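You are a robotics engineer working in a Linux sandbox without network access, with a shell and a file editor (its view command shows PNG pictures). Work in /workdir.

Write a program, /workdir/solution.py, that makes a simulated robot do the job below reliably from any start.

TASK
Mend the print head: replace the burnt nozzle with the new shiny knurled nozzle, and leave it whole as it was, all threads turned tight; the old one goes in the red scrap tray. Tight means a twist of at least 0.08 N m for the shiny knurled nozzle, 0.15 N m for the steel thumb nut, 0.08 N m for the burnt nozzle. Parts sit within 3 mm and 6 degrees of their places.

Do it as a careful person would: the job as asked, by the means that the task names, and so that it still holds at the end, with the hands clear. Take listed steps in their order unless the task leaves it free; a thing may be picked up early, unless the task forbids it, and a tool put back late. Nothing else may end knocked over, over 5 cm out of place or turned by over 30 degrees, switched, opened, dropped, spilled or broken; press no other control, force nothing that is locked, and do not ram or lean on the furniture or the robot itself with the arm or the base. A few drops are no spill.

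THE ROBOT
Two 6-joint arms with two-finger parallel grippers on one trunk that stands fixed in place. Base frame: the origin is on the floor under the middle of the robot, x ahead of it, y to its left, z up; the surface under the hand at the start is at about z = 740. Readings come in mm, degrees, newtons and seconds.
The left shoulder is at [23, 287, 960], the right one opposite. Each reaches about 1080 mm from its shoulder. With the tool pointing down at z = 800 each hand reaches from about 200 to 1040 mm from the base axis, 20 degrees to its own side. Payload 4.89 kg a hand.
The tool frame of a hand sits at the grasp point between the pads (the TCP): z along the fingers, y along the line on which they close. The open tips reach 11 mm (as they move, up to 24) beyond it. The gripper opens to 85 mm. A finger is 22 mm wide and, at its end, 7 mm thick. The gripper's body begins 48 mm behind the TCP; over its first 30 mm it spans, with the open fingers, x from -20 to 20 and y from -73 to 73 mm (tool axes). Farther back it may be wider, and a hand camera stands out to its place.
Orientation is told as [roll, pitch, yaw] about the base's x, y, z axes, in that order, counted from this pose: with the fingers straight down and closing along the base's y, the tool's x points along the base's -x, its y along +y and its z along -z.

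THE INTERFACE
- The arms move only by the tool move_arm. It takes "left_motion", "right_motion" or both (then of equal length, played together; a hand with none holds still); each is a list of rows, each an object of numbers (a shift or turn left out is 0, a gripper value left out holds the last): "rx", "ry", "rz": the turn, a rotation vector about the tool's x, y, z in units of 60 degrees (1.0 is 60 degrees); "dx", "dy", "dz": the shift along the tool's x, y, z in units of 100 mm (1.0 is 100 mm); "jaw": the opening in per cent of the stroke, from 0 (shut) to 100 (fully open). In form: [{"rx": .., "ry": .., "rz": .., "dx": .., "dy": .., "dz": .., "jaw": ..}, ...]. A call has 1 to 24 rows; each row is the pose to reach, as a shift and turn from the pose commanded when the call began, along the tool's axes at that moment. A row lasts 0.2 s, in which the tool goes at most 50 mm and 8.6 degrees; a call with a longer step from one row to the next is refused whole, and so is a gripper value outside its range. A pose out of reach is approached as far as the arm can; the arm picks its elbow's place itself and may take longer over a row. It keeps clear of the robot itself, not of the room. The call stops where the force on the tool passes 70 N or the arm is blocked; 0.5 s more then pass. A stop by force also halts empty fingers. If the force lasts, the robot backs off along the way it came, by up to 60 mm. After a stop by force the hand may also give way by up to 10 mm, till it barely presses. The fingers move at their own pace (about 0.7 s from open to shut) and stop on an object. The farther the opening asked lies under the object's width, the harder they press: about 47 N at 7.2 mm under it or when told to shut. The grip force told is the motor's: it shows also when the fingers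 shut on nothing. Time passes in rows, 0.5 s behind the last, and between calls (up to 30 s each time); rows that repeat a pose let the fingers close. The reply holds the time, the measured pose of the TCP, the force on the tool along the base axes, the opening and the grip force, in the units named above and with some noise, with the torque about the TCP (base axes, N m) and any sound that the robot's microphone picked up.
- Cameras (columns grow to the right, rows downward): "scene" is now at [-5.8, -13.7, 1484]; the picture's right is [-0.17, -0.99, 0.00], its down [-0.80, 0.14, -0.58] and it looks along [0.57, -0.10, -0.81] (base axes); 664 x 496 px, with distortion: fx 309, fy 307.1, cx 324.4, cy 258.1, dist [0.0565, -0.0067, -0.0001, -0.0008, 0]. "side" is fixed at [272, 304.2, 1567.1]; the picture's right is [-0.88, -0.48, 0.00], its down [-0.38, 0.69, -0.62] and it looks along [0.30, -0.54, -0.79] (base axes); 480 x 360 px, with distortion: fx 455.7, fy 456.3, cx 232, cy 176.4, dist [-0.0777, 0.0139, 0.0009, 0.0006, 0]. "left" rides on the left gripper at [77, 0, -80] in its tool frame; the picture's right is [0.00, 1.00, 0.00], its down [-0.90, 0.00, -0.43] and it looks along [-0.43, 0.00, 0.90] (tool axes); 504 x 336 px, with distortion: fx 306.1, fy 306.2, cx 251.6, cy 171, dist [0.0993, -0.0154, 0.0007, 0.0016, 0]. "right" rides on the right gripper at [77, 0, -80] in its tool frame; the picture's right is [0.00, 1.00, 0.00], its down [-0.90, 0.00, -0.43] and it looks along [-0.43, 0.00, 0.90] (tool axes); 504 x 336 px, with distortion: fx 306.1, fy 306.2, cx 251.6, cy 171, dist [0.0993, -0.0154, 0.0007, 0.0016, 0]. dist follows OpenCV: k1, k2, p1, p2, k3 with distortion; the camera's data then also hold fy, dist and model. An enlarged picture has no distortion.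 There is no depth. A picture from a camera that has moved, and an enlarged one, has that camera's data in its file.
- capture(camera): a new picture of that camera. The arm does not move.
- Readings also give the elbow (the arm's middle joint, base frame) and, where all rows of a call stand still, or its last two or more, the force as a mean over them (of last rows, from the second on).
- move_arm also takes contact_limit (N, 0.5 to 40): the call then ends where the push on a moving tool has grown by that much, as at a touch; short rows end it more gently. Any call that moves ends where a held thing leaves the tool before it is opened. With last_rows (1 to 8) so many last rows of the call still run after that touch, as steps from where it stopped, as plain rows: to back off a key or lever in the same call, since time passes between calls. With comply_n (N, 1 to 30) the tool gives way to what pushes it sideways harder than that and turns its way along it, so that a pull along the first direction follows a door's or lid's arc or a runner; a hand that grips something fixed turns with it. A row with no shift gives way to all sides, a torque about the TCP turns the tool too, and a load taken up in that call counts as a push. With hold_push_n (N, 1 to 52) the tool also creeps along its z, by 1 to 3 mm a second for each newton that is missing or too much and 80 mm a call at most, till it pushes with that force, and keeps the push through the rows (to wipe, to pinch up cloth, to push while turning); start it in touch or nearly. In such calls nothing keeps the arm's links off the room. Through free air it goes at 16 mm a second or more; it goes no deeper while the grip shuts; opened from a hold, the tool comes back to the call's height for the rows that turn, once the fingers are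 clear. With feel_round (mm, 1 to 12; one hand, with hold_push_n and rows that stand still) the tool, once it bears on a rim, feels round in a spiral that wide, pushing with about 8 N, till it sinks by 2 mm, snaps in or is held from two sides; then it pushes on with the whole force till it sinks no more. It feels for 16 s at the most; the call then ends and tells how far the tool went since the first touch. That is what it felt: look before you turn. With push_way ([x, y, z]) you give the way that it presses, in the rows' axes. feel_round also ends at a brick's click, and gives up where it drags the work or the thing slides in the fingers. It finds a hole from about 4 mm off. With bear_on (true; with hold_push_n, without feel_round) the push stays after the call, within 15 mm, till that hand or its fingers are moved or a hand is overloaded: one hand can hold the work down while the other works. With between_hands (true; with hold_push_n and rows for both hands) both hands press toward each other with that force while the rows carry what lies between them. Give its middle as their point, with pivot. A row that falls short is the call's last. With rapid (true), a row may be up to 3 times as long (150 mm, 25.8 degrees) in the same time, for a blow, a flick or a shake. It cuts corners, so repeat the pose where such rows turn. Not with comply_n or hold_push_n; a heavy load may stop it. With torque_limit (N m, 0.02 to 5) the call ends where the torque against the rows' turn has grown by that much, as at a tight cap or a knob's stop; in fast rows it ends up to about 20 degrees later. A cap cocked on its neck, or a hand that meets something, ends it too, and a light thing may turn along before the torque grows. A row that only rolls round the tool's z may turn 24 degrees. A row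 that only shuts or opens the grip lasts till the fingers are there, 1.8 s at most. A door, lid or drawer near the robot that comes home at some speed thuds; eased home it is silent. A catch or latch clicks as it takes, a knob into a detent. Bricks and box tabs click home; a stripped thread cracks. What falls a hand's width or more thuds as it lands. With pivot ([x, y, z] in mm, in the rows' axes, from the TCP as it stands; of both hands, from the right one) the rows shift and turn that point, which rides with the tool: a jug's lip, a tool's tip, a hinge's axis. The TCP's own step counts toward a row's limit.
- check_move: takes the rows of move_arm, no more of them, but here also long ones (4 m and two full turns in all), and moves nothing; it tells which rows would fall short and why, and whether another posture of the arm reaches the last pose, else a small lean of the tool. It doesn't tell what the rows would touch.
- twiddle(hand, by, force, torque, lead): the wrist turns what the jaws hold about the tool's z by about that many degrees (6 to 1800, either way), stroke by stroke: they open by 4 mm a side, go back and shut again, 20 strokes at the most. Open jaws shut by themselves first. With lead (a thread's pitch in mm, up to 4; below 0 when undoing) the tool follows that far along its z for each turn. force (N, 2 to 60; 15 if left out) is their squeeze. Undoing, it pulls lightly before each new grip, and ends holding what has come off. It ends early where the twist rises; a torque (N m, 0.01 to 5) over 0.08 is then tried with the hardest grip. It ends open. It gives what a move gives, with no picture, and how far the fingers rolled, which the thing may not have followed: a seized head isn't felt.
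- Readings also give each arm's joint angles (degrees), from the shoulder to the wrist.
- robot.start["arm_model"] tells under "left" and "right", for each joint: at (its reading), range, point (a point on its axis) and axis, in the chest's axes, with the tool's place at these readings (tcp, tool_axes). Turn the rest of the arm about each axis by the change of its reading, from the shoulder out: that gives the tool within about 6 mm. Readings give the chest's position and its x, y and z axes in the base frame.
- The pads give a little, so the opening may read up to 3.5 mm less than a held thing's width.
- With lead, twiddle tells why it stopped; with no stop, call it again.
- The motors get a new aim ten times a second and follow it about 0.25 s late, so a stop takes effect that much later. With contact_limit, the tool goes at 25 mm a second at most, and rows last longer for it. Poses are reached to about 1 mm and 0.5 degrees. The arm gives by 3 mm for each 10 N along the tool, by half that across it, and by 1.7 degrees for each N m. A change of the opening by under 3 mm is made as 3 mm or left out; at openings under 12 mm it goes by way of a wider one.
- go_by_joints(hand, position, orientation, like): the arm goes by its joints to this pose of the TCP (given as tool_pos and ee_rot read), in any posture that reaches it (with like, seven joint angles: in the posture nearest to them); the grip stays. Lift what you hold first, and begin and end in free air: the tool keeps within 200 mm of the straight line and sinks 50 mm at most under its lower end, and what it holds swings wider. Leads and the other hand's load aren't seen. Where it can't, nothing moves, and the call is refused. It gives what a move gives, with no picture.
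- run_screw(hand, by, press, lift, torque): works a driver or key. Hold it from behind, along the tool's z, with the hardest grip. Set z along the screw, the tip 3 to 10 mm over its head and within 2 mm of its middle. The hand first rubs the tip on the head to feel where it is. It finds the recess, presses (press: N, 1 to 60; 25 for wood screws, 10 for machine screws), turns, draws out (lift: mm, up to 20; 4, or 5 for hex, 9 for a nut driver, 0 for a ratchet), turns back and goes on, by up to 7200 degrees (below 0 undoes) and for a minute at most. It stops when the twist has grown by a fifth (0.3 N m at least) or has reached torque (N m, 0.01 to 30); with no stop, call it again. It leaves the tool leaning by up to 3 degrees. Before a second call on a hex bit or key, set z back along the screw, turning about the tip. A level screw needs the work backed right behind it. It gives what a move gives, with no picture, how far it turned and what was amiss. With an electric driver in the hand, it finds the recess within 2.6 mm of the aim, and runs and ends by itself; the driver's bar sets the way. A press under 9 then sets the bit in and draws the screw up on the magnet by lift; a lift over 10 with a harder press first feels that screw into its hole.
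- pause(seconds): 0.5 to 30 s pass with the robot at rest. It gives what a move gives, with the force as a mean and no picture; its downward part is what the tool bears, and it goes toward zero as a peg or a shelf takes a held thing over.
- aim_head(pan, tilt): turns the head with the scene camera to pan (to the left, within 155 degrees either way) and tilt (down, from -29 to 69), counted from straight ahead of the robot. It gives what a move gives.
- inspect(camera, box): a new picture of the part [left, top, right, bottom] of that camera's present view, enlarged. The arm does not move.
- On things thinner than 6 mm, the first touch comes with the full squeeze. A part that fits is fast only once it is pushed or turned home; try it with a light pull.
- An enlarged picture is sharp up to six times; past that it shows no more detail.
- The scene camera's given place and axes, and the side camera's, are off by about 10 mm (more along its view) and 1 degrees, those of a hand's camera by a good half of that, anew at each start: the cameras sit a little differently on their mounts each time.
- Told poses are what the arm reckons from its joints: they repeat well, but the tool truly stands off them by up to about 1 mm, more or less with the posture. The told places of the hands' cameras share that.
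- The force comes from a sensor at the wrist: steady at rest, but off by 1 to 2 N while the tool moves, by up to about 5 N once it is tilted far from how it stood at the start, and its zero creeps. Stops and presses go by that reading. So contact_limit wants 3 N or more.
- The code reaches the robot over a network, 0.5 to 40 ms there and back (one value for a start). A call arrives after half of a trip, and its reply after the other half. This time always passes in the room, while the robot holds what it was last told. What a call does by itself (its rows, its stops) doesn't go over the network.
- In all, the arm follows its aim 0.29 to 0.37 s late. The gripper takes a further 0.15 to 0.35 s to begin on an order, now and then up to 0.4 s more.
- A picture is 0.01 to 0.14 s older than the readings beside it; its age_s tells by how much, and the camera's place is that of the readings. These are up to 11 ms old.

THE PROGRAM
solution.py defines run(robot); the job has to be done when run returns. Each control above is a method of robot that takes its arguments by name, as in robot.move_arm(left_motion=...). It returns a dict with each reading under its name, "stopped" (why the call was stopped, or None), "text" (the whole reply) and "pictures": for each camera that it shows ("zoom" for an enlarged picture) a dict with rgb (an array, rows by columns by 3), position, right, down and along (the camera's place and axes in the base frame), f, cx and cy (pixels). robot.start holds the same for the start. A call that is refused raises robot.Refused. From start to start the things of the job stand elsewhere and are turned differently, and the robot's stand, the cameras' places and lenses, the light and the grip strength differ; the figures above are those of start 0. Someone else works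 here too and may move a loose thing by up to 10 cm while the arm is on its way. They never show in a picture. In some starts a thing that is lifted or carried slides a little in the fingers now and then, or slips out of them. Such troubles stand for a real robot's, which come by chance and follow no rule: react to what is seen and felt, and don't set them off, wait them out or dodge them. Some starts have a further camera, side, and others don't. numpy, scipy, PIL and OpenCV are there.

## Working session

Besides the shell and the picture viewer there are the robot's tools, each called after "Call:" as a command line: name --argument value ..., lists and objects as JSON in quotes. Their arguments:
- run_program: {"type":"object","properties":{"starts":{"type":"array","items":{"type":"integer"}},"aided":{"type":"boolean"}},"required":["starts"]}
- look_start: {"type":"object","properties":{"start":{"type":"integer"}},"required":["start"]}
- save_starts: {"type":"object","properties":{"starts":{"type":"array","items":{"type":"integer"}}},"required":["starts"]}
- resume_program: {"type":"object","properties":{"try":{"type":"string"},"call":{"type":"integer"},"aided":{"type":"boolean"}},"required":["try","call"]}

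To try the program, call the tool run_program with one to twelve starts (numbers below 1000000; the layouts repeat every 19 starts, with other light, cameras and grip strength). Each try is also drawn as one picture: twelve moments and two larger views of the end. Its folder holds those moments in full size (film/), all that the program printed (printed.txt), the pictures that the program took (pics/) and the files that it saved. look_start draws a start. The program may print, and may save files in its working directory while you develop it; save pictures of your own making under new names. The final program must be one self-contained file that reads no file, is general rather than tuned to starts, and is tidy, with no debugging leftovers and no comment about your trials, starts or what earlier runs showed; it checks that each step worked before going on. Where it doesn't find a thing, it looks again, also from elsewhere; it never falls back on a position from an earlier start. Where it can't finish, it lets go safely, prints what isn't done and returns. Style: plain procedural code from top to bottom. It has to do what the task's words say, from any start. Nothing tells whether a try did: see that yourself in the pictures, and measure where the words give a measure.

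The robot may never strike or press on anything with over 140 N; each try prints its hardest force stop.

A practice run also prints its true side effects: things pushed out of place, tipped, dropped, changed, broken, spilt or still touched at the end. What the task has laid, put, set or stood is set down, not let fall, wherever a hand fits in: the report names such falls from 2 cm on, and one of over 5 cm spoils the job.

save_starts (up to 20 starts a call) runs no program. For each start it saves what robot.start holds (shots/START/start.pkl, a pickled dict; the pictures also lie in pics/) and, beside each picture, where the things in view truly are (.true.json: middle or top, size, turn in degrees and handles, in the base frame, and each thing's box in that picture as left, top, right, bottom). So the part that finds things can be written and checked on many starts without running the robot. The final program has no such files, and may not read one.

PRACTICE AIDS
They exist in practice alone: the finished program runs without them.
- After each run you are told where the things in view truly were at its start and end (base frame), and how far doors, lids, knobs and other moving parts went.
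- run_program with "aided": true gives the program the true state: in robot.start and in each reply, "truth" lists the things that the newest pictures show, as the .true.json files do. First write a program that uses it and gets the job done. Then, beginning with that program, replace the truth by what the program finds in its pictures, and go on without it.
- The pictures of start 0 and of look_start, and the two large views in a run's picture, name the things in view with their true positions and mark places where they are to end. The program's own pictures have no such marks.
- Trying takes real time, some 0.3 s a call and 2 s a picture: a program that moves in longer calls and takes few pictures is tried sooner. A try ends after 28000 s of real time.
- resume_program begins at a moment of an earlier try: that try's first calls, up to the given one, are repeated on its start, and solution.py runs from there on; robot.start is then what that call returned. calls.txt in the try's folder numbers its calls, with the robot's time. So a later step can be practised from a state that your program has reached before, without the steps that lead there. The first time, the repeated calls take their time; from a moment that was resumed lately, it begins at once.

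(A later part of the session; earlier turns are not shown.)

Call:
run_program --starts '[424,430,431,432,433,434,435,436,437,438,439,440]'

```text
start 424: the program ran to its end; ended at 1301 s after 369 calls; force stops 0; side effects: none; picture: runs/056_start424/film.png
truly, at the start (base frame, mm): cooling duct middle [515.0, 141.0, 824.0], turned -90.0 degrees; shiny knurled nozzle middle [370.0, 107.0, 747.0], turned 146.0 degrees; silicone sock middle [515.0, 163.0, 831.0], turned -90.0 degrees; steel thumb nut middle [515.0, 109.0, 826.0], turned -90.0 degrees; burnt nozzle middle [515.0, 163.0, 831.0], turned -90.0 degrees; red scrap tray top [395.0, 230.0, 744.0], turned -90.0 degrees; ring gear middle [560.0, -90.0, 746.0], turned -90.0 degrees; sun gear middle [442.0, -80.0, 776.0], turned -90.0 degrees; hand crank middle [440.0, -177.0, 757.0], turned -94.0 degrees; planet gear middle [373.0, -120.0, 751.0], turned -79.0 degrees; planet gear middle [373.0, -45.0, 751.0], turned -90.0 degrees; gearbox base middle [555.0, -276.0, 769.0], turned -90.0 degrees; planet gear middle [373.0, -195.0, 751.0], turned -68.0 degrees; nozzle stand middle [400.0, 55.0, 752.0], turned -90.0 degrees; print head leaflet middle [801.0, 83.0, 873.0], turned -93.0 degrees; scrap tray middle [395.0, 230.0, 752.0], turned -90.0 degrees
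truly, at the end (base frame, mm): cooling duct middle [515.0, 141.0, 824.0], turned -90.0 degrees; shiny knurled nozzle middle [515.0, 163.0, 831.0], turned 28.0 degrees; silicone sock middle [515.0, 163.0, 831.0], turned 1.0 degrees; steel thumb nut middle [515.0, 109.0, 826.0], turned 26.0 degrees; burnt nozzle middle [395.0, 230.0, 761.0], turned -45.0 degrees; red scrap tray top [395.0, 230.0, 744.0], turned -90.0 degrees; scrap tray middle [395.0, 230.0, 752.0], turned -90.0 degrees; nozzle stand middle [400.0, 55.0, 752.0], turned -90.0 degrees; planet gear middle [373.0, -45.0, 751.0], turned -90.0 degrees; brass thumb nut middle [445.0, -475.0, 748.0], turned 90.0 degrees; skate bearing middle [370.0, -433.0, 755.0], turned -90.0 degrees; sun gear middle [442.0, -80.0, 776.0], turned -90.0 degrees; bearing stand middle [370.0, -460.0, 748.0], turned -90.0 degrees; brass thumb nut middle [445.0, -415.0, 748.0], turned 90.0 degrees; skate bearing middle [370.0, -379.0, 755.0], turned -90.0 degrees; three-armed cover middle [559.0, -477.0, 751.0], turned -82.0 degrees
Done: find and measure the head.
Done: find the new nozzle.
Done: take off the thumb nut.
Done: take off the cooling duct.
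Done: take off the silicone sock.
Done: put the burnt nozzle in the scrap tray.
Done: screw in the new nozzle.
Done: press on the silicone sock.
Done: put on the cooling duct.
Done: screw on the thumb nut.
Done: see that the burnt nozzle lies in the scrap tray.

start 430: the program ran to its end; ended at 1258 s after 364 calls; force stops 0; side effects: none; picture: runs/056_start430/film.png
truly, at the start (base frame, mm): cooling duct middle [515.0, 40.0, 824.0], turned -90.0 degrees; shiny knurled nozzle middle [422.0, 93.0, 747.0], turned -91.0 degrees; silicone sock middle [515.0, 63.0, 831.0], turned -90.0 degrees; steel thumb nut middle [515.0, 9.0, 826.0], turned -90.0 degrees; burnt nozzle middle [515.0, 63.0, 831.0], turned -90.0 degrees; red scrap tray top [613.0, -4.0, 744.0], turned 5.0 degrees; ring gear middle [560.0, -190.0, 746.0], turned -90.0 degrees; scrap tray middle [613.0, -4.0, 752.0], turned 5.0 degrees; sun gear middle [442.0, -180.0, 776.0], turned -90.0 degrees; hand crank middle [440.0, -277.0, 757.0], turned -94.0 degrees; print head leaflet middle [779.0, -15.0, 873.0], turned -90.0 degrees; gearbox base middle [555.0, -376.0, 769.0], turned -90.0 degrees; nozzle stand middle [400.0, -45.0, 752.0], turned -90.0 degrees; planet gear middle [373.0, -220.0, 751.0], turned -79.0 degrees; planet gear middle [373.0, -145.0, 751.0], turned -90.0 degrees; planet gear middle [373.0, -295.0, 751.0], turned -68.0 degrees
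truly, at the end (base frame, mm): cooling duct middle [515.0, 41.0, 824.0], turned -90.0 degrees; shiny knurled nozzle middle [515.0, 63.0, 831.0], turned 63.0 degrees; silicone sock middle [515.0, 63.0, 831.0], turned -79.0 degrees; steel thumb nut middle [515.0, 9.0, 826.0], turned -81.0 degrees; burnt nozzle middle [613.0, -4.0, 761.0], turned -42.0 degrees; red scrap tray top [613.0, -4.0, 744.0], turned 6.0 degrees; print head leaflet middle [779.0, -15.0, 873.0], turned -90.0 degrees; scrap tray middle [613.0, -4.0, 752.0], turned 6.0 degrees; ring gear middle [560.0, -190.0, 746.0], turned -90.0 degrees; nozzle stand middle [400.0, -45.0, 752.0], turned -90.0 degrees; sun gear middle [442.0, -180.0, 776.0], turned -90.0 degrees; skate bearing middle [370.0, -533.0, 755.0], turned -90.0 degrees; planet gear middle [373.0, -145.0, 751.0], turned -90.0 degrees; brass thumb nut middle [445.0, -575.0, 748.0], turned 90.0 degrees; skate bearing middle [370.0, -479.0, 755.0], turned -90.0 degrees; brass thumb nut middle [445.0, -515.0, 748.0], turned 90.0 degrees
Done: find and measure the head.
Done: find the new nozzle.
Could not take off the thumb nut: stopped in row 3 (left hand): the held thing left the tool; the commanded pose is now the measured one.
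Done: take off the thumb nut.
Done: take off the cooling duct.
Done: take off the silicone sock.
Done: put the burnt nozzle in the scrap tray.
Done: screw in the new nozzle.
Done: press on the silicone sock.
Done: put on the cooling duct.
Could not screw on the thumb nut: the thumb nut has slid in the fingers.
Done: screw on the thumb nut.
Done: see that the burnt nozzle lies in the scrap tray.

start 431: the program ran to its end; ended at 2805 s after 1264 calls; force stops 0; side effects: none; picture: runs/056_start431/film.png
truly, at the start (base frame, mm): cooling duct middle [515.0, 140.0, 824.0], turned -90.0 degrees; shiny knurled nozzle middle [570.0, 14.0, 747.0], turned 111.0 degrees; silicone sock middle [515.0, 163.0, 831.0], turned -90.0 degrees; steel thumb nut middle [515.0, 109.0, 826.0], turned -90.0 degrees; burnt nozzle middle [515.0, 163.0, 831.0], turned -90.0 degrees; red scrap tray top [417.0, 147.0, 744.0], turned -152.0 degrees; sun gear middle [442.0, -80.0, 776.0], turned -90.0 degrees; planet gear middle [373.0, -45.0, 751.0], turned -90.0 degrees; ring gear middle [560.0, -90.0, 746.0], turned -90.0 degrees; planet gear middle [373.0, -120.0, 751.0], turned -79.0 degrees; hand crank middle [440.0, -177.0, 757.0], turned -94.0 degrees; nozzle stand middle [400.0, 55.0, 752.0], turned -90.0 degrees; planet gear middle [373.0, -195.0, 751.0], turned -68.0 degrees; scrap tray middle [417.0, 147.0, 752.0], turned -152.0 degrees; print head leaflet middle [760.0, 83.0, 873.0], turned -91.0 degrees; gearbox base middle [555.0, -276.0, 769.0], turned -90.0 degrees
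truly, at the end (base frame, mm): cooling duct middle [515.0, 140.0, 824.0], turned -91.0 degrees; shiny knurled nozzle middle [515.0, 163.0, 831.0], turned -1.0 degrees; silicone sock middle [515.0, 163.0, 831.0], turned -88.0 degrees; steel thumb nut middle [515.0, 109.0, 826.0], turned 108.0 degrees; burnt nozzle middle [417.0, 147.0, 761.0], turned -120.0 degrees; red scrap tray top [417.0, 147.0, 744.0], turned -152.0 degrees; scrap tray middle [417.0, 147.0, 752.0], turned -152.0 degrees; nozzle stand middle [400.0, 55.0, 752.0], turned -90.0 degrees; planet gear middle [373.0, -45.0, 751.0], turned -90.0 degrees; sun gear middle [442.0, -80.0, 776.0], turned -90.0 degrees; planet gear middle [373.0, -120.0, 751.0], turned -79.0 degrees; ring gear middle [560.0, -90.0, 746.0], turned -90.0 degrees; brass thumb nut middle [445.0, -475.0, 748.0], turned 90.0 degrees; print head leaflet middle [760.0, 83.0, 873.0], turned -91.0 degrees; skate bearing middle [370.0, -433.0, 755.0], turned -90.0 degrees; bearing stand middle [370.0, -460.0, 748.0], turned -90.0 degrees
Done: find and measure the head.
Done: find the new nozzle.
Done: take off the thumb nut.
Done: take off the cooling duct.
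Could not take off the silicone sock: stopped in row 2 (left hand): the held thing left the tool; the commanded pose is now the measured one.
Done: take off the silicone sock.
Done: put the burnt nozzle in the scrap tray.
Could not screw in the new nozzle: the new nozzle is no longer where it was.
Done: screw in the new nozzle.
Could not press on the silicone sock: stopped in row 9 (left hand): the held thing left the tool; the commanded pose is now the measured one.
Could not press on the silicone sock: no good grip on the silicone sock was found.
Could not press on the silicone sock: no good grip on the silicone sock was found.
Could not press on the silicone sock: no good grip on the silicone sock was found.
Could not press on the silicone sock: no good grip on the silicone sock was found.
Could not press on the silicone sock: no good grip on the silicone sock was found.
Could not press on the silicone sock: no good grip on the silicone sock was found.
Could not press on the silicone sock: stopped in row 5 (left hand): the held thing left the tool; the commanded pose is now the measured one.
Done: press on the silicone sock.
Done: put on the cooling duct.
Done: screw on the thumb nut.
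Done: see that the burnt nozzle lies in the scrap tray.

start 432: the program ran to its end; ended at 1261 s after 365 calls; force stops 0; side effects: none; picture: runs/056_start432/film.png
truly, at the start (base frame, mm): cooling duct middle [565.0, -10.0, 824.0], turned -90.0 degrees; shiny knurled nozzle middle [619.0, -122.0, 747.0], turned -40.0 degrees; silicone sock middle [565.0, 13.0, 831.0], turned -90.0 degrees; steel thumb nut middle [565.0, -41.0, 826.0], turned -90.0 degrees; burnt nozzle middle [565.0, 13.0, 831.0], turned -90.0 degrees; red scrap tray top [445.0, 80.0, 744.0], turned -90.0 degrees; sun gear middle [492.0, -230.0, 776.0], turned -90.0 degrees; scrap tray middle [445.0, 80.0, 752.0], turned -90.0 degrees; planet gear middle [423.0, -195.0, 751.0], turned -90.0 degrees; ring gear middle [610.0, -240.0, 746.0], turned -90.0 degrees; planet gear middle [423.0, -270.0, 751.0], turned -79.0 degrees; nozzle stand middle [450.0, -95.0, 752.0], turned -90.0 degrees; hand crank middle [490.0, -327.0, 757.0], turned -94.0 degrees; planet gear middle [423.0, -345.0, 751.0], turned -68.0 degrees; print head leaflet middle [823.0, -72.0, 873.0], turned -86.0 degrees; gearbox base middle [605.0, -426.0, 769.0], turned -90.0 degrees
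truly, at the end (base frame, mm): cooling duct middle [564.0, -9.0, 824.0], turned -90.0 degrees; shiny knurled nozzle middle [565.0, 13.0, 831.0], turned 85.0 degrees; silicone sock middle [565.0, 13.0, 831.0], turned -102.0 degrees; steel thumb nut middle [565.0, -41.0, 826.0], turned -144.0 degrees; burnt nozzle middle [444.0, 80.0, 761.0], turned -16.0 degrees; red scrap tray top [445.0, 80.0, 744.0], turned -90.0 degrees; scrap tray middle [445.0, 80.0, 752.0], turned -90.0 degrees; nozzle stand middle [450.0, -95.0, 752.0], turned -90.0 degrees; skate bearing middle [420.0, -583.0, 755.0], turned -90.0 degrees; skate bearing middle [420.0, -529.0, 755.0], turned -90.0 degrees; planet gear middle [423.0, -195.0, 751.0], turned -90.0 degrees; bearing stand middle [420.0, -610.0, 748.0], turned -90.0 degrees; brass thumb nut middle [495.0, -565.0, 748.0], turned 90.0 degrees; brass thumb nut middle [495.0, -625.0, 748.0], turned 90.0 degrees; sun gear middle [492.0, -230.0, 776.0], turned -90.0 degrees; shaft cap middle [490.0, -500.0, 747.0], turned 90.0 degrees
Done: find and measure the head.
Done: find the new nozzle.
Done: take off the thumb nut.
Done: take off the cooling duct.
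Done: take off the silicone sock.
Done: put the burnt nozzle in the scrap tray.
Done: screw in the new nozzle.
Done: press on the silicone sock.
Done: put on the cooling duct.
Done: screw on the thumb nut.
Done: see that the burnt nozzle lies in the scrap tray.

start 433: the program ran to its end; ended at 1184 s after 333 calls; force stops 0; side effects: none; picture: runs/056_start433/film.png
truly, at the start (base frame, mm): cooling duct middle [565.0, -10.0, 824.0], turned -90.0 degrees; shiny knurled nozzle middle [664.0, 5.0, 747.0], turned 112.0 degrees; silicone sock middle [565.0, 13.0, 831.0], turned -90.0 degrees; steel thumb nut middle [565.0, -41.0, 826.0], turned -90.0 degrees; red scrap tray top [462.0, 48.0, 744.0], turned -132.0 degrees; sun gear middle [492.0, -230.0, 776.0], turned -90.0 degrees; ring gear middle [610.0, -240.0, 746.0], turned -90.0 degrees; hand crank middle [490.0, -327.0, 757.0], turned -94.0 degrees; planet gear middle [423.0, -270.0, 751.0], turned -79.0 degrees; gearbox base middle [605.0, -426.0, 769.0], turned -90.0 degrees; planet gear middle [423.0, -345.0, 751.0], turned -68.0 degrees; planet gear middle [423.0, -195.0, 751.0], turned -90.0 degrees; print head leaflet middle [825.0, -77.0, 873.0], turned -91.0 degrees; nozzle stand middle [450.0, -95.0, 752.0], turned -90.0 degrees; shaft cap middle [490.0, -500.0, 747.0], turned 90.0 degrees; scrap tray middle [462.0, 48.0, 752.0], turned -132.0 degrees
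truly, at the end (base frame, mm): cooling duct middle [565.0, -9.0, 824.0], turned -89.0 degrees; shiny knurled nozzle middle [565.0, 13.0, 831.0], turned 75.0 degrees; silicone sock middle [565.0, 13.0, 831.0], turned -91.0 degrees; steel thumb nut middle [565.0, -41.0, 826.0], turned 11.0 degrees; burnt nozzle middle [462.0, 48.0, 761.0], turned 63.0 degrees; red scrap tray top [462.0, 48.0, 744.0], turned -132.0 degrees; scrap tray middle [462.0, 48.0, 752.0], turned -132.0 degrees; nozzle stand middle [450.0, -95.0, 752.0], turned -90.0 degrees; planet gear middle [423.0, -195.0, 751.0], turned -90.0 degrees; sun gear middle [492.0, -230.0, 776.0], turned -90.0 degrees; skate bearing middle [420.0, -583.0, 755.0], turned -90.0 degrees; skate bearing middle [420.0, -529.0, 755.0], turned -90.0 degrees; bearing stand middle [420.0, -610.0, 748.0], turned -90.0 degrees; brass thumb nut middle [495.0, -565.0, 748.0], turned 90.0 degrees; brass thumb nut middle [495.0, -625.0, 748.0], turned 90.0 degrees; shaft cap middle [490.0, -500.0, 747.0], turned 90.0 degrees
Done: find and measure the head.
Done: find the new nozzle.
Done: take off the thumb nut.
Done: take off the cooling duct.
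Done: take off the silicone sock.
Done: put the burnt nozzle in the scrap tray.
Done: screw in the new nozzle.
Done: press on the silicone sock.
Done: put on the cooling duct.
Done: screw on the thumb nut.
Done: see that the burnt nozzle lies in the scrap tray.

start 434: the program ran to its end; ended at 1321 s after 382 calls; force stops 0; side effects: none; picture: runs/056_start434/film.png
truly, at the start (base frame, mm): cooling duct middle [515.0, -9.0, 824.0], turned -90.0 degrees; shiny knurled nozzle middle [481.0, -113.0, 747.0], turned -7.0 degrees; silicone sock middle [515.0, 13.0, 831.0], turned -90.0 degrees; steel thumb nut middle [515.0, -41.0, 826.0], turned -90.0 degrees; burnt nozzle middle [515.0, 13.0, 831.0], turned -90.0 degrees; red scrap tray top [384.0, 21.0, 744.0], turned 5.0 degrees; gearbox leaflet middle [779.0, -515.0, 873.0], turned -90.0 degrees; gearbox base middle [555.0, -426.0, 769.0], turned -90.0 degrees; ring gear middle [560.0, -240.0, 746.0], turned -90.0 degrees; print head leaflet middle [808.0, -65.0, 873.0], turned -90.0 degrees; hand crank middle [441.0, -327.0, 757.0], turned -94.0 degrees; scrap tray middle [384.0, 21.0, 752.0], turned 5.0 degrees; sun gear middle [442.0, -230.0, 776.0], turned -90.0 degrees; shaft cap middle [440.0, -500.0, 747.0], turned 90.0 degrees; three-armed cover middle [559.0, -627.0, 751.0], turned -82.0 degrees; planet gear middle [373.0, -345.0, 751.0], turned -68.0 degrees
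truly, at the end (base frame, mm): cooling duct middle [516.0, -9.0, 824.0], turned -90.0 degrees; shiny knurled nozzle middle [515.0, 13.0, 831.0], turned 60.0 degrees; silicone sock middle [515.0, 13.0, 831.0], turned -104.0 degrees; steel thumb nut middle [515.0, -41.0, 826.0], turned -115.0 degrees; burnt nozzle middle [383.0, 22.0, 761.0], turned -45.0 degrees; red scrap tray top [384.0, 21.0, 744.0], turned 5.0 degrees; scrap tray middle [384.0, 21.0, 752.0], turned 5.0 degrees; nozzle stand middle [400.0, -95.0, 752.0], turned -90.0 degrees; planet gear middle [373.0, -195.0, 751.0], turned -90.0 degrees; sun gear middle [442.0, -230.0, 776.0], turned -90.0 degrees; skate bearing middle [370.0, -583.0, 755.0], turned -90.0 degrees; skate bearing middle [370.0, -529.0, 755.0], turned -90.0 degrees; brass thumb nut middle [445.0, -565.0, 748.0], turned 90.0 degrees; brass thumb nut middle [445.0, -625.0, 748.0], turned 90.0 degrees; planet gear middle [373.0, -270.0, 751.0], turned -79.0 degrees; shaft cap middle [440.0, -500.0, 747.0], turned 90.0 degrees
Done: find and measure the head.
Done: find the new nozzle.
Done: take off the thumb nut.
Done: take off the cooling duct.
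Done: take off the silicone sock.
Done: put the burnt nozzle in the scrap tray.
Done: screw in the new nozzle.
Done: press on the silicone sock.
Done: put on the cooling duct.
Could not screw on the thumb nut: stopped in row 5 (left hand): the held thing left the tool; the commanded pose is now the measured one.
Done: screw on the thumb nut.
Done: see that the burnt nozzle lies in the scrap tray.

start 435: the program ran to its end; ended at 1212 s after 334 calls; force stops 0; side effects: none; picture: runs/056_start435/film.png
truly, at the start (base frame, mm): cooling duct middle [665.0, -59.0, 824.0], turned -90.0 degrees; shiny knurled nozzle middle [557.0, -65.0, 747.0], turned -150.0 degrees; silicone sock middle [665.0, -37.0, 831.0], turned -90.0 degrees; steel thumb nut middle [665.0, -91.0, 826.0], turned -90.0 degrees; burnt nozzle middle [665.0, -37.0, 831.0], turned -90.0 degrees; red scrap tray top [758.0, -93.0, 744.0], turned 169.0 degrees; sun gear middle [592.0, -280.0, 776.0], turned -90.0 degrees; ring gear middle [710.0, -290.0, 746.0], turned -90.0 degrees; hand crank middle [591.0, -377.0, 757.0], turned -94.0 degrees; planet gear middle [523.0, -320.0, 751.0], turned -79.0 degrees; planet gear middle [523.0, -245.0, 751.0], turned -90.0 degrees; planet gear middle [523.0, -395.0, 751.0], turned -68.0 degrees; gearbox base middle [705.0, -476.0, 769.0], turned -90.0 degrees; nozzle stand middle [550.0, -145.0, 752.0], turned -90.0 degrees; scrap tray middle [758.0, -93.0, 752.0], turned 169.0 degrees; print head leaflet middle [929.0, -115.0, 873.0], turned -90.0 degrees
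truly, at the end (base frame, mm): cooling duct middle [665.0, -59.0, 824.0], turned -90.0 degrees; shiny knurled nozzle middle [665.0, -37.0, 831.0], turned 54.0 degrees; silicone sock middle [665.0, -37.0, 831.0], turned -102.0 degrees; steel thumb nut middle [665.0, -91.0, 826.0], turned 21.0 degrees; burnt nozzle middle [758.0, -93.0, 761.0], turned -30.0 degrees; red scrap tray top [758.0, -93.0, 744.0], turned 169.0 degrees; scrap tray middle [758.0, -93.0, 752.0], turned 169.0 degrees; print head leaflet middle [929.0, -115.0, 873.0], turned -90.0 degrees; ring gear middle [710.0, -290.0, 746.0], turned -90.0 degrees; nozzle stand middle [550.0, -145.0, 752.0], turned -90.0 degrees; sun gear middle [592.0, -280.0, 776.0], turned -90.0 degrees; planet gear middle [523.0, -245.0, 751.0], turned -90.0 degrees; skate bearing middle [520.0, -579.0, 755.0], turned -90.0 degrees; skate bearing middle [520.0, -633.0, 755.0], turned -90.0 degrees; planet gear middle [523.0, -320.0, 751.0], turned -79.0 degrees; bearing stand middle [520.0, -660.0, 748.0], turned -90.0 degrees
Done: find and measure the head.
Done: find the new nozzle.
Done: take off the thumb nut.
Done: take off the cooling duct.
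Done: take off the silicone sock.
Done: put the burnt nozzle in the scrap tray.
Done: screw in the new nozzle.
Done: press on the silicone sock.
Done: put on the cooling duct.
Done: screw on the thumb nut.
Done: see that the burnt nozzle lies in the scrap tray.

start 436: the program ran to its end; ended at 1317 s after 410 calls; force stops 0; side effects: none; picture: runs/056_start436/film.png
truly, at the start (base frame, mm): cooling duct middle [465.0, -9.0, 824.0], turned -90.0 degrees; shiny knurled nozzle middle [411.0, 124.0, 747.0], turned 65.0 degrees; silicone sock middle [465.0, 13.0, 831.0], turned -90.0 degrees; steel thumb nut middle [465.0, -41.0, 826.0], turned -90.0 degrees; red scrap tray top [345.0, 80.0, 744.0], turned -90.0 degrees; gearbox leaflet middle [729.0, -515.0, 873.0], turned -90.0 degrees; print head leaflet middle [756.0, -72.0, 873.0], turned -87.0 degrees; ring gear middle [510.0, -240.0, 746.0], turned -90.0 degrees; gearbox base middle [505.0, -426.0, 769.0], turned -90.0 degrees; sun gear middle [392.0, -230.0, 776.0], turned -90.0 degrees; hand crank middle [391.0, -327.0, 757.0], turned -94.0 degrees
truly, at the end (base frame, mm): cooling duct middle [465.0, -9.0, 824.0], turned -90.0 degrees; shiny knurled nozzle middle [465.0, 13.0, 831.0], turned 57.0 degrees; silicone sock middle [465.0, 13.0, 831.0], turned 150.0 degrees; steel thumb nut middle [465.0, -41.0, 826.0], turned 101.0 degrees; burnt nozzle middle [345.0, 80.0, 761.0], turned -27.0 degrees; red scrap tray top [345.0, 80.0, 744.0], turned -90.0 degrees; scrap tray middle [345.0, 80.0, 752.0], turned -90.0 degrees; nozzle stand middle [350.0, -95.0, 752.0], turned -90.0 degrees; planet gear middle [323.0, -195.0, 751.0], turned -90.0 degrees; brass thumb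 nut middle [395.0, -565.0, 748.0], turned 90.0 degrees; skate bearing middle [320.0, -583.0, 755.0], turned -90.0 degrees; skate bearing middle [320.0, -529.0, 755.0], turned -90.0 degrees; brass thumb nut middle [395.0, -625.0, 748.0], turned 90.0 degrees; shaft cap middle [390.0, -500.0, 747.0], turned 90.0 degrees; bearing stand middle [320.0, -610.0, 748.0], turned -90.0 degrees; sun gear middle [392.0, -230.0, 776.0], turned -90.0 degrees
Done: find and measure the head.
Done: find the new nozzle.
Could not take off the thumb nut: stopped in row 18 (left hand): the held thing left the tool; the commanded pose is now the measured one.
Done: take off the thumb nut.
Done: take off the cooling duct.
Done: take off the silicone sock.
Done: put the burnt nozzle in the scrap tray.
Done: screw in the new nozzle.
Done: press on the silicone sock.
Done: put on the cooling duct.
Done: screw on the thumb nut.
Done: see that the burnt nozzle lies in the scrap tray.

start 437: the program ran to its end; ended at 2216 s after 842 calls; force stops 0; side effects: none; picture: runs/056_start437/film.png
truly, at the start (base frame, mm): cooling duct middle [565.0, -60.0, 824.0], turned -90.0 degrees; shiny knurled nozzle middle [604.0, -88.0, 753.0], turned -50.0 degrees; silicone sock middle [565.0, -37.0, 831.0], turned -90.0 degrees; steel thumb nut middle [565.0, -91.0, 826.0], turned -90.0 degrees; burnt nozzle middle [565.0, -37.0, 831.0], turned -90.0 degrees; red scrap tray top [463.0, -44.0, 744.0], turned 38.0 degrees; sun gear middle [492.0, -280.0, 776.0], turned -90.0 degrees; ring gear middle [610.0, -290.0, 746.0], turned -90.0 degrees; hand crank middle [490.0, -377.0, 757.0], turned -94.0 degrees; planet gear middle [423.0, -245.0, 751.0], turned -90.0 degrees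; planet gear middle [423.0, -320.0, 751.0], turned -79.0 degrees; nozzle stand middle [450.0, -145.0, 752.0], turned -90.0 degrees; planet gear middle [423.0, -395.0, 751.0], turned -68.0 degrees; print head leaflet middle [817.0, -123.0, 873.0], turned -86.0 degrees; gearbox base middle [605.0, -476.0, 769.0], turned -90.0 degrees; scrap tray middle [463.0, -44.0, 752.0], turned 38.0 degrees
truly, at the end (base frame, mm): cooling duct middle [565.0, -59.0, 824.0], turned -90.0 degrees; shiny knurled nozzle middle [565.0, -37.0, 831.0], turned -109.0 degrees; silicone sock middle [565.0, -37.0, 831.0], turned -106.0 degrees; steel thumb nut middle [565.0, -91.0, 826.0], turned 157.0 degrees; burnt nozzle middle [463.0, -44.0, 761.0], turned 77.0 degrees; red scrap tray top [463.0, -44.0, 744.0], turned 38.0 degrees; scrap tray middle [463.0, -44.0, 752.0], turned 38.0 degrees; nozzle stand middle [450.0, -145.0, 752.0], turned -90.0 degrees; planet gear middle [423.0, -245.0, 751.0], turned -90.0 degrees; sun gear middle [492.0, -280.0, 776.0], turned -90.0 degrees; skate bearing middle [420.0, -579.0, 755.0], turned -90.0 degrees; planet gear middle [423.0, -320.0, 751.0], turned -79.0 degrees; skate bearing middle [420.0, -633.0, 755.0], turned -90.0 degrees; ring gear middle [610.0, -290.0, 746.0], turned -90.0 degrees; shaft cap middle [490.0, -550.0, 747.0], turned 90.0 degrees; brass thumb nut middle [495.0, -615.0, 748.0], turned 90.0 degrees
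Done: find and measure the head.
Done: find the new nozzle.
Done: take off the thumb nut.
Done: take off the cooling duct.
Done: take off the silicone sock.
Done: put the burnt nozzle in the scrap tray.
Could not screw in the new nozzle: the fingers did not pass around the new nozzle.
Could not screw in the new nozzle: the fingers did not pass around the new nozzle.
Could not screw in the new nozzle: the fingers did not pass around the new nozzle.
Could not screw in the new nozzle: the fingers did not pass around the new nozzle.
Could not screw in the new nozzle: the fingers did not pass around the new nozzle.
Could not screw in the new nozzle: the fingers did not pass around the new nozzle.
Could not screw in the new nozzle: the fingers did not pass around the new nozzle.
Could not screw in the new nozzle: the fingers did not pass around the new nozzle.
Could not screw in the new nozzle: the fingers did not pass around the new nozzle.
Done: screw in the new nozzle.
Done: press on the silicone sock.
Could not put on the cooling duct: the fingers did not pass around the cooling duct.
Done: put on the cooling duct.
Done: screw on the thumb nut.
Done: see that the burnt nozzle lies in the scrap tray.

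start 438: the program ran to its end; ended at 1268 s after 364 calls; force stops 0; side effects: none; picture: runs/056_start438/film.png
truly, at the start (base frame, mm): cooling duct middle [615.0, 90.0, 824.0], turned -90.0 degrees; shiny knurled nozzle middle [489.0, 79.0, 747.0], turned 51.0 degrees; silicone sock middle [615.0, 113.0, 831.0], turned -90.0 degrees; steel thumb nut middle [615.0, 59.0, 826.0], turned -90.0 degrees; burnt nozzle middle [615.0, 113.0, 831.0], turned -90.0 degrees; red scrap tray top [495.0, 180.0, 744.0], turned -90.0 degrees; sun gear middle [542.0, -130.0, 776.0], turned -90.0 degrees; planet gear middle [473.0, -95.0, 751.0], turned -90.0 degrees; nozzle stand middle [500.0, 5.0, 752.0], turned -90.0 degrees; planet gear middle [473.0, -170.0, 751.0], turned -79.0 degrees; ring gear middle [660.0, -140.0, 746.0], turned -90.0 degrees; hand crank middle [540.0, -227.0, 757.0], turned -94.0 degrees; planet gear middle [473.0, -245.0, 751.0], turned -68.0 degrees; scrap tray middle [495.0, 180.0, 752.0], turned -90.0 degrees; gearbox base middle [655.0, -326.0, 769.0], turned -90.0 degrees; print head leaflet middle [898.0, 26.0, 873.0], turned -87.0 degrees
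truly, at the end (base frame, mm): cooling duct middle [615.0, 90.0, 824.0], turned -90.0 degrees; shiny knurled nozzle middle [615.0, 113.0, 831.0], turned 72.0 degrees; silicone sock middle [615.0, 113.0, 831.0], turned -150.0 degrees; steel thumb nut middle [615.0, 59.0, 826.0], turned 22.0 degrees; burnt nozzle middle [496.0, 180.0, 761.0], turned -74.0 degrees; red scrap tray top [495.0, 180.0, 744.0], turned -90.0 degrees; scrap tray middle [495.0, 180.0, 752.0], turned -90.0 degrees; nozzle stand middle [500.0, 5.0, 752.0], turned -90.0 degrees; planet gear middle [473.0, -95.0, 751.0], turned -90.0 degrees; skate bearing middle [470.0, -483.0, 755.0], turned -90.0 degrees; bearing stand middle [470.0, -510.0, 748.0], turned -90.0 degrees; sun gear middle [542.0, -130.0, 776.0], turned -90.0 degrees; skate bearing middle [470.0, -429.0, 755.0], turned -90.0 degrees; brass thumb nut middle [545.0, -525.0, 748.0], turned 90.0 degrees; brass thumb nut middle [545.0, -465.0, 748.0], turned 90.0 degrees; planet gear middle [473.0, -170.0, 751.0], turned -79.0 degrees
Done: find and measure the head.
Done: find the new nozzle.
Done: take off the thumb nut.
Done: take off the cooling duct.
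Done: take off the silicone sock.
Done: put the burnt nozzle in the scrap tray.
Done: screw in the new nozzle.
Done: press on the silicone sock.
Done: put on the cooling duct.
Done: screw on the thumb nut.
Done: see that the burnt nozzle lies in the scrap tray.

start 439: the program ran to its end; ended at 1239 s after 340 calls; force stops 0; side effects: none; picture: runs/056_start439/film.png
truly, at the start (base frame, mm): cooling duct middle [665.0, -10.0, 824.0], turned -90.0 degrees; shiny knurled nozzle middle [757.0, -95.0, 747.0], turned -66.0 degrees; silicone sock middle [665.0, 13.0, 831.0], turned -90.0 degrees; steel thumb nut middle [665.0, -41.0, 826.0], turned -90.0 degrees; burnt nozzle middle [665.0, 13.0, 831.0], turned -90.0 degrees; red scrap tray top [548.0, 43.0, 744.0], turned -95.0 degrees; sun gear middle [592.0, -230.0, 776.0], turned -90.0 degrees; hand crank middle [590.0, -327.0, 757.0], turned -94.0 degrees; planet gear middle [523.0, -270.0, 751.0], turned -79.0 degrees; planet gear middle [523.0, -345.0, 751.0], turned -68.0 degrees; planet gear middle [523.0, -195.0, 751.0], turned -90.0 degrees; ring gear middle [710.0, -240.0, 746.0], turned -90.0 degrees; gearbox base middle [705.0, -426.0, 769.0], turned -90.0 degrees; nozzle stand middle [550.0, -95.0, 752.0], turned -90.0 degrees; shaft cap middle [590.0, -500.0, 747.0], turned 90.0 degrees; skate bearing middle [520.0, -529.0, 755.0], turned -90.0 degrees
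truly, at the end (base frame, mm): cooling duct middle [665.0, -10.0, 824.0], turned -90.0 degrees; shiny knurled nozzle middle [665.0, 13.0, 831.0], turned 70.0 degrees; silicone sock middle [665.0, 13.0, 831.0], turned 141.0 degrees; steel thumb nut middle [665.0, -41.0, 826.0], turned 114.0 degrees; burnt nozzle middle [549.0, 42.0, 761.0], turned -66.0 degrees; red scrap tray top [548.0, 43.0, 744.0], turned -95.0 degrees; scrap tray middle [548.0, 43.0, 752.0], turned -95.0 degrees; nozzle stand middle [550.0, -95.0, 752.0], turned -90.0 degrees; planet gear middle [523.0, -195.0, 751.0], turned -90.0 degrees; sun gear middle [592.0, -230.0, 776.0], turned -90.0 degrees; skate bearing middle [520.0, -583.0, 755.0], turned -90.0 degrees; skate bearing middle [520.0, -529.0, 755.0], turned -90.0 degrees; planet gear middle [523.0, -270.0, 751.0], turned -79.0 degrees; bearing stand middle [520.0, -610.0, 748.0], turned -90.0 degrees; ring gear middle [710.0, -240.0, 746.0], turned -90.0 degrees; brass thumb nut middle [595.0, -565.0, 748.0], turned 90.0 degrees
Done: find and measure the head.
Done: find the new nozzle.
Done: take off the thumb nut.
Done: take off the cooling duct.
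Done: take off the silicone sock.
Done: put the burnt nozzle in the scrap tray.
Done: screw in the new nozzle.
Done: press on the silicone sock.
Done: put on the cooling duct.
Done: screw on the thumb nut.
Done: see that the burnt nozzle lies in the scrap tray.

start 440: the program ran to its end; ended at 1252 s after 348 calls; force stops 0; side effects: none; picture: runs/056_start440/film.png
truly, at the start (base frame, mm): cooling duct middle [615.0, -9.0, 824.0], turned -90.0 degrees; shiny knurled nozzle middle [567.0, -96.0, 747.0], turned 179.0 degrees; silicone sock middle [615.0, 13.0, 831.0], turned -90.0 degrees; steel thumb nut middle [615.0, -41.0, 826.0], turned -90.0 degrees; burnt nozzle middle [615.0, 13.0, 831.0], turned -90.0 degrees; red scrap tray top [632.0, 106.0, 744.0], turned -90.0 degrees; gearbox base middle [655.0, -426.0, 769.0], turned -90.0 degrees; gearbox leaflet middle [879.0, -515.0, 873.0], turned -90.0 degrees; ring gear middle [660.0, -240.0, 746.0], turned -90.0 degrees; hand crank middle [541.0, -327.0, 757.0], turned -94.0 degrees; sun gear middle [542.0, -230.0, 776.0], turned -90.0 degrees; shaft cap middle [540.0, -500.0, 747.0], turned 90.0 degrees; planet gear middle [473.0, -345.0, 751.0], turned -68.0 degrees; scrap tray middle [632.0, 106.0, 752.0], turned -90.0 degrees; planet gear middle [473.0, -270.0, 751.0], turned -79.0 degrees; brass thumb nut middle [545.0, -565.0, 748.0], turned 90.0 degrees
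truly, at the end (base frame, mm): cooling duct middle [615.0, -9.0, 824.0], turned -90.0 degrees; shiny knurled nozzle middle [615.0, 13.0, 831.0], turned 61.0 degrees; silicone sock middle [615.0, 13.0, 831.0], turned -78.0 degrees; steel thumb nut middle [615.0, -41.0, 826.0], turned 40.0 degrees; burnt nozzle middle [632.0, 106.0, 761.0], turned -146.0 degrees; red scrap tray top [632.0, 106.0, 744.0], turned -90.0 degrees; scrap tray middle [632.0, 106.0, 752.0], turned -90.0 degrees; print head leaflet middle [866.0, -75.0, 873.0], turned -92.0 degrees; nozzle stand middle [500.0, -95.0, 752.0], turned -90.0 degrees; skate bearing middle [470.0, -583.0, 755.0], turned -90.0 degrees; skate bearing middle [470.0, -529.0, 755.0], turned -90.0 degrees; bearing stand middle [470.0, -610.0, 748.0], turned -90.0 degrees; brass thumb nut middle [545.0, -565.0, 748.0], turned 90.0 degrees; shaft cap middle [540.0, -500.0, 747.0], turned 90.0 degrees; brass thumb nut middle [545.0, -625.0, 748.0], turned 90.0 degrees; sun gear middle [542.0, -230.0, 776.0], turned -90.0 degrees
Done: find and measure the head.
Done: find the new nozzle.
Done: take off the thumb nut.
Done: take off the cooling duct.
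Done: take off the silicone sock.
Done: put the burnt nozzle in the scrap tray.
Done: screw in the new nozzle.
Done: press on the silicone sock.
Done: put on the cooling duct.
Done: screw on the thumb nut.
Done: see that the burnt nozzle lies in the scrap tray.
```

```bash
cd /workdir && cmp solution.py final_056.py && echo same && wc -l solution.py && awk 'length>120' solution.py | wc -l && grep -n "^import\|^from" solution.py && grep -nE "open\(|imwrite|imread|np\.load|np\.save|pickle|truth|debug|TODO" solution.py; grep -n "#" solution.py | head -60; ls runs/056_start431 runs/056_start431/film
```

```text
same
1428 solution.py
0
7:import itertools
8:from types import SimpleNamespace
10:import cv2
11:import numpy as np
12:from scipy import ndimage
13:from scipy.optimize import least_squares
14:from scipy.spatial.transform import Rotation
16:S = SimpleNamespace()  # what the program knows so far
18:TOOL = np.diag([-1., 1., -1.])  # the tool's axes in the hand frame
25:# ---------------------------------------------------------------- geometry
81:# ---------------------------------------------------------------- the things
82:# A part has its origin in the middle of the cylinder that is gripped, with z up as it sits on the head.
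83:#   solids, rims, under: its convex pieces, and the edges that show on its top and on its underside
84:#   weights: how much the three tones count for its edges;  colour: bounds of its tones against the table's
85:#   rests: roll, lean and height of its origin for each way it can lie;  seat: that height when it is in place
86:#   width, opening: the jaws on it and clear of it;  depth: how far the finger tips go past its origin on its seat
87:#   rise: how high it is lifted to clear its seat;  loose: how high it may stand when put on, before it is made fast
88:#   tight: the twist in N m that makes its thread tight;  pose: where it was last known to be
90:STUD = 54.  # from the head's axis to the stud, which lies along the head's -x
125:# The hole and the round end of the duct's tab, which goes over the stud.
128:# The fixed head, with its origin on the table: plate, body, fan box, heater boss and stud.
131:# The circles on top of the whole head, on its axis and on the stud, and all that shows of it from above.
139:# ---------------------------------------------------------------- fitting shapes to pictures
298:# ---------------------------------------------------------------- moving the hand
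300:SHOULDER = np.array([60., 420., 0.])  # under the left arm's first joint
301:SAFE = 160  # the height above the table at which the hand, and what it holds, clears the head
461:# ---------------------------------------------------------------- the map of the table
464:BRINK = 1  # the height given to what lies beyond the table's edge: no place for a part, but not in the hand's way
466:GRID = np.stack(np.meshgrid(SPAN, SPAN, [0.]), -1)[:, :, 0]  # the map's cells, from the foot of the head's axis
509:    behind = (GRID @ HEAD.pose[1][:, 1] < -120) & ~ndimage.binary_fill_holes(S.bare)  # where the leaflet stands
585:# ---------------------------------------------------------------- finding the head
698:# ---------------------------------------------------------------- finding loose things
887:# ---------------------------------------------------------------- planning grips
999:# ---------------------------------------------------------------- taking and setting down
1000:# S.part is the part in the hand and S.held its pose in the hand frame; both are None while the hand is empty.
1001:# S.tried holds the hand's angles in the attempts at the present grip or landing.
1034:    # One picture tells little about distance, so a shift is put down to a slide the way the part's weight pulls.
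1090:    if jaw_width() > part.width + 1.2:  # it has not turned square
1205:# ---------------------------------------------------------------- the steps of the job
1270:    if tilt_of(S.held[1]) > 45:  # it lies across the fingers, so the hand is laid level, well in from the table's edge
runs/056_start431:
calls.txt
film
film.png
pics
printed.txt
solution.py

runs/056_start431/film:
00_0s.png
01_45s.png
02_81s.png
03_225s.png
04_385s.png
05_636s.png
06_945s.png
07_1306s.png
08_1782s.png
09_2081s.png
10_2430s.png
11_2805s.png
```

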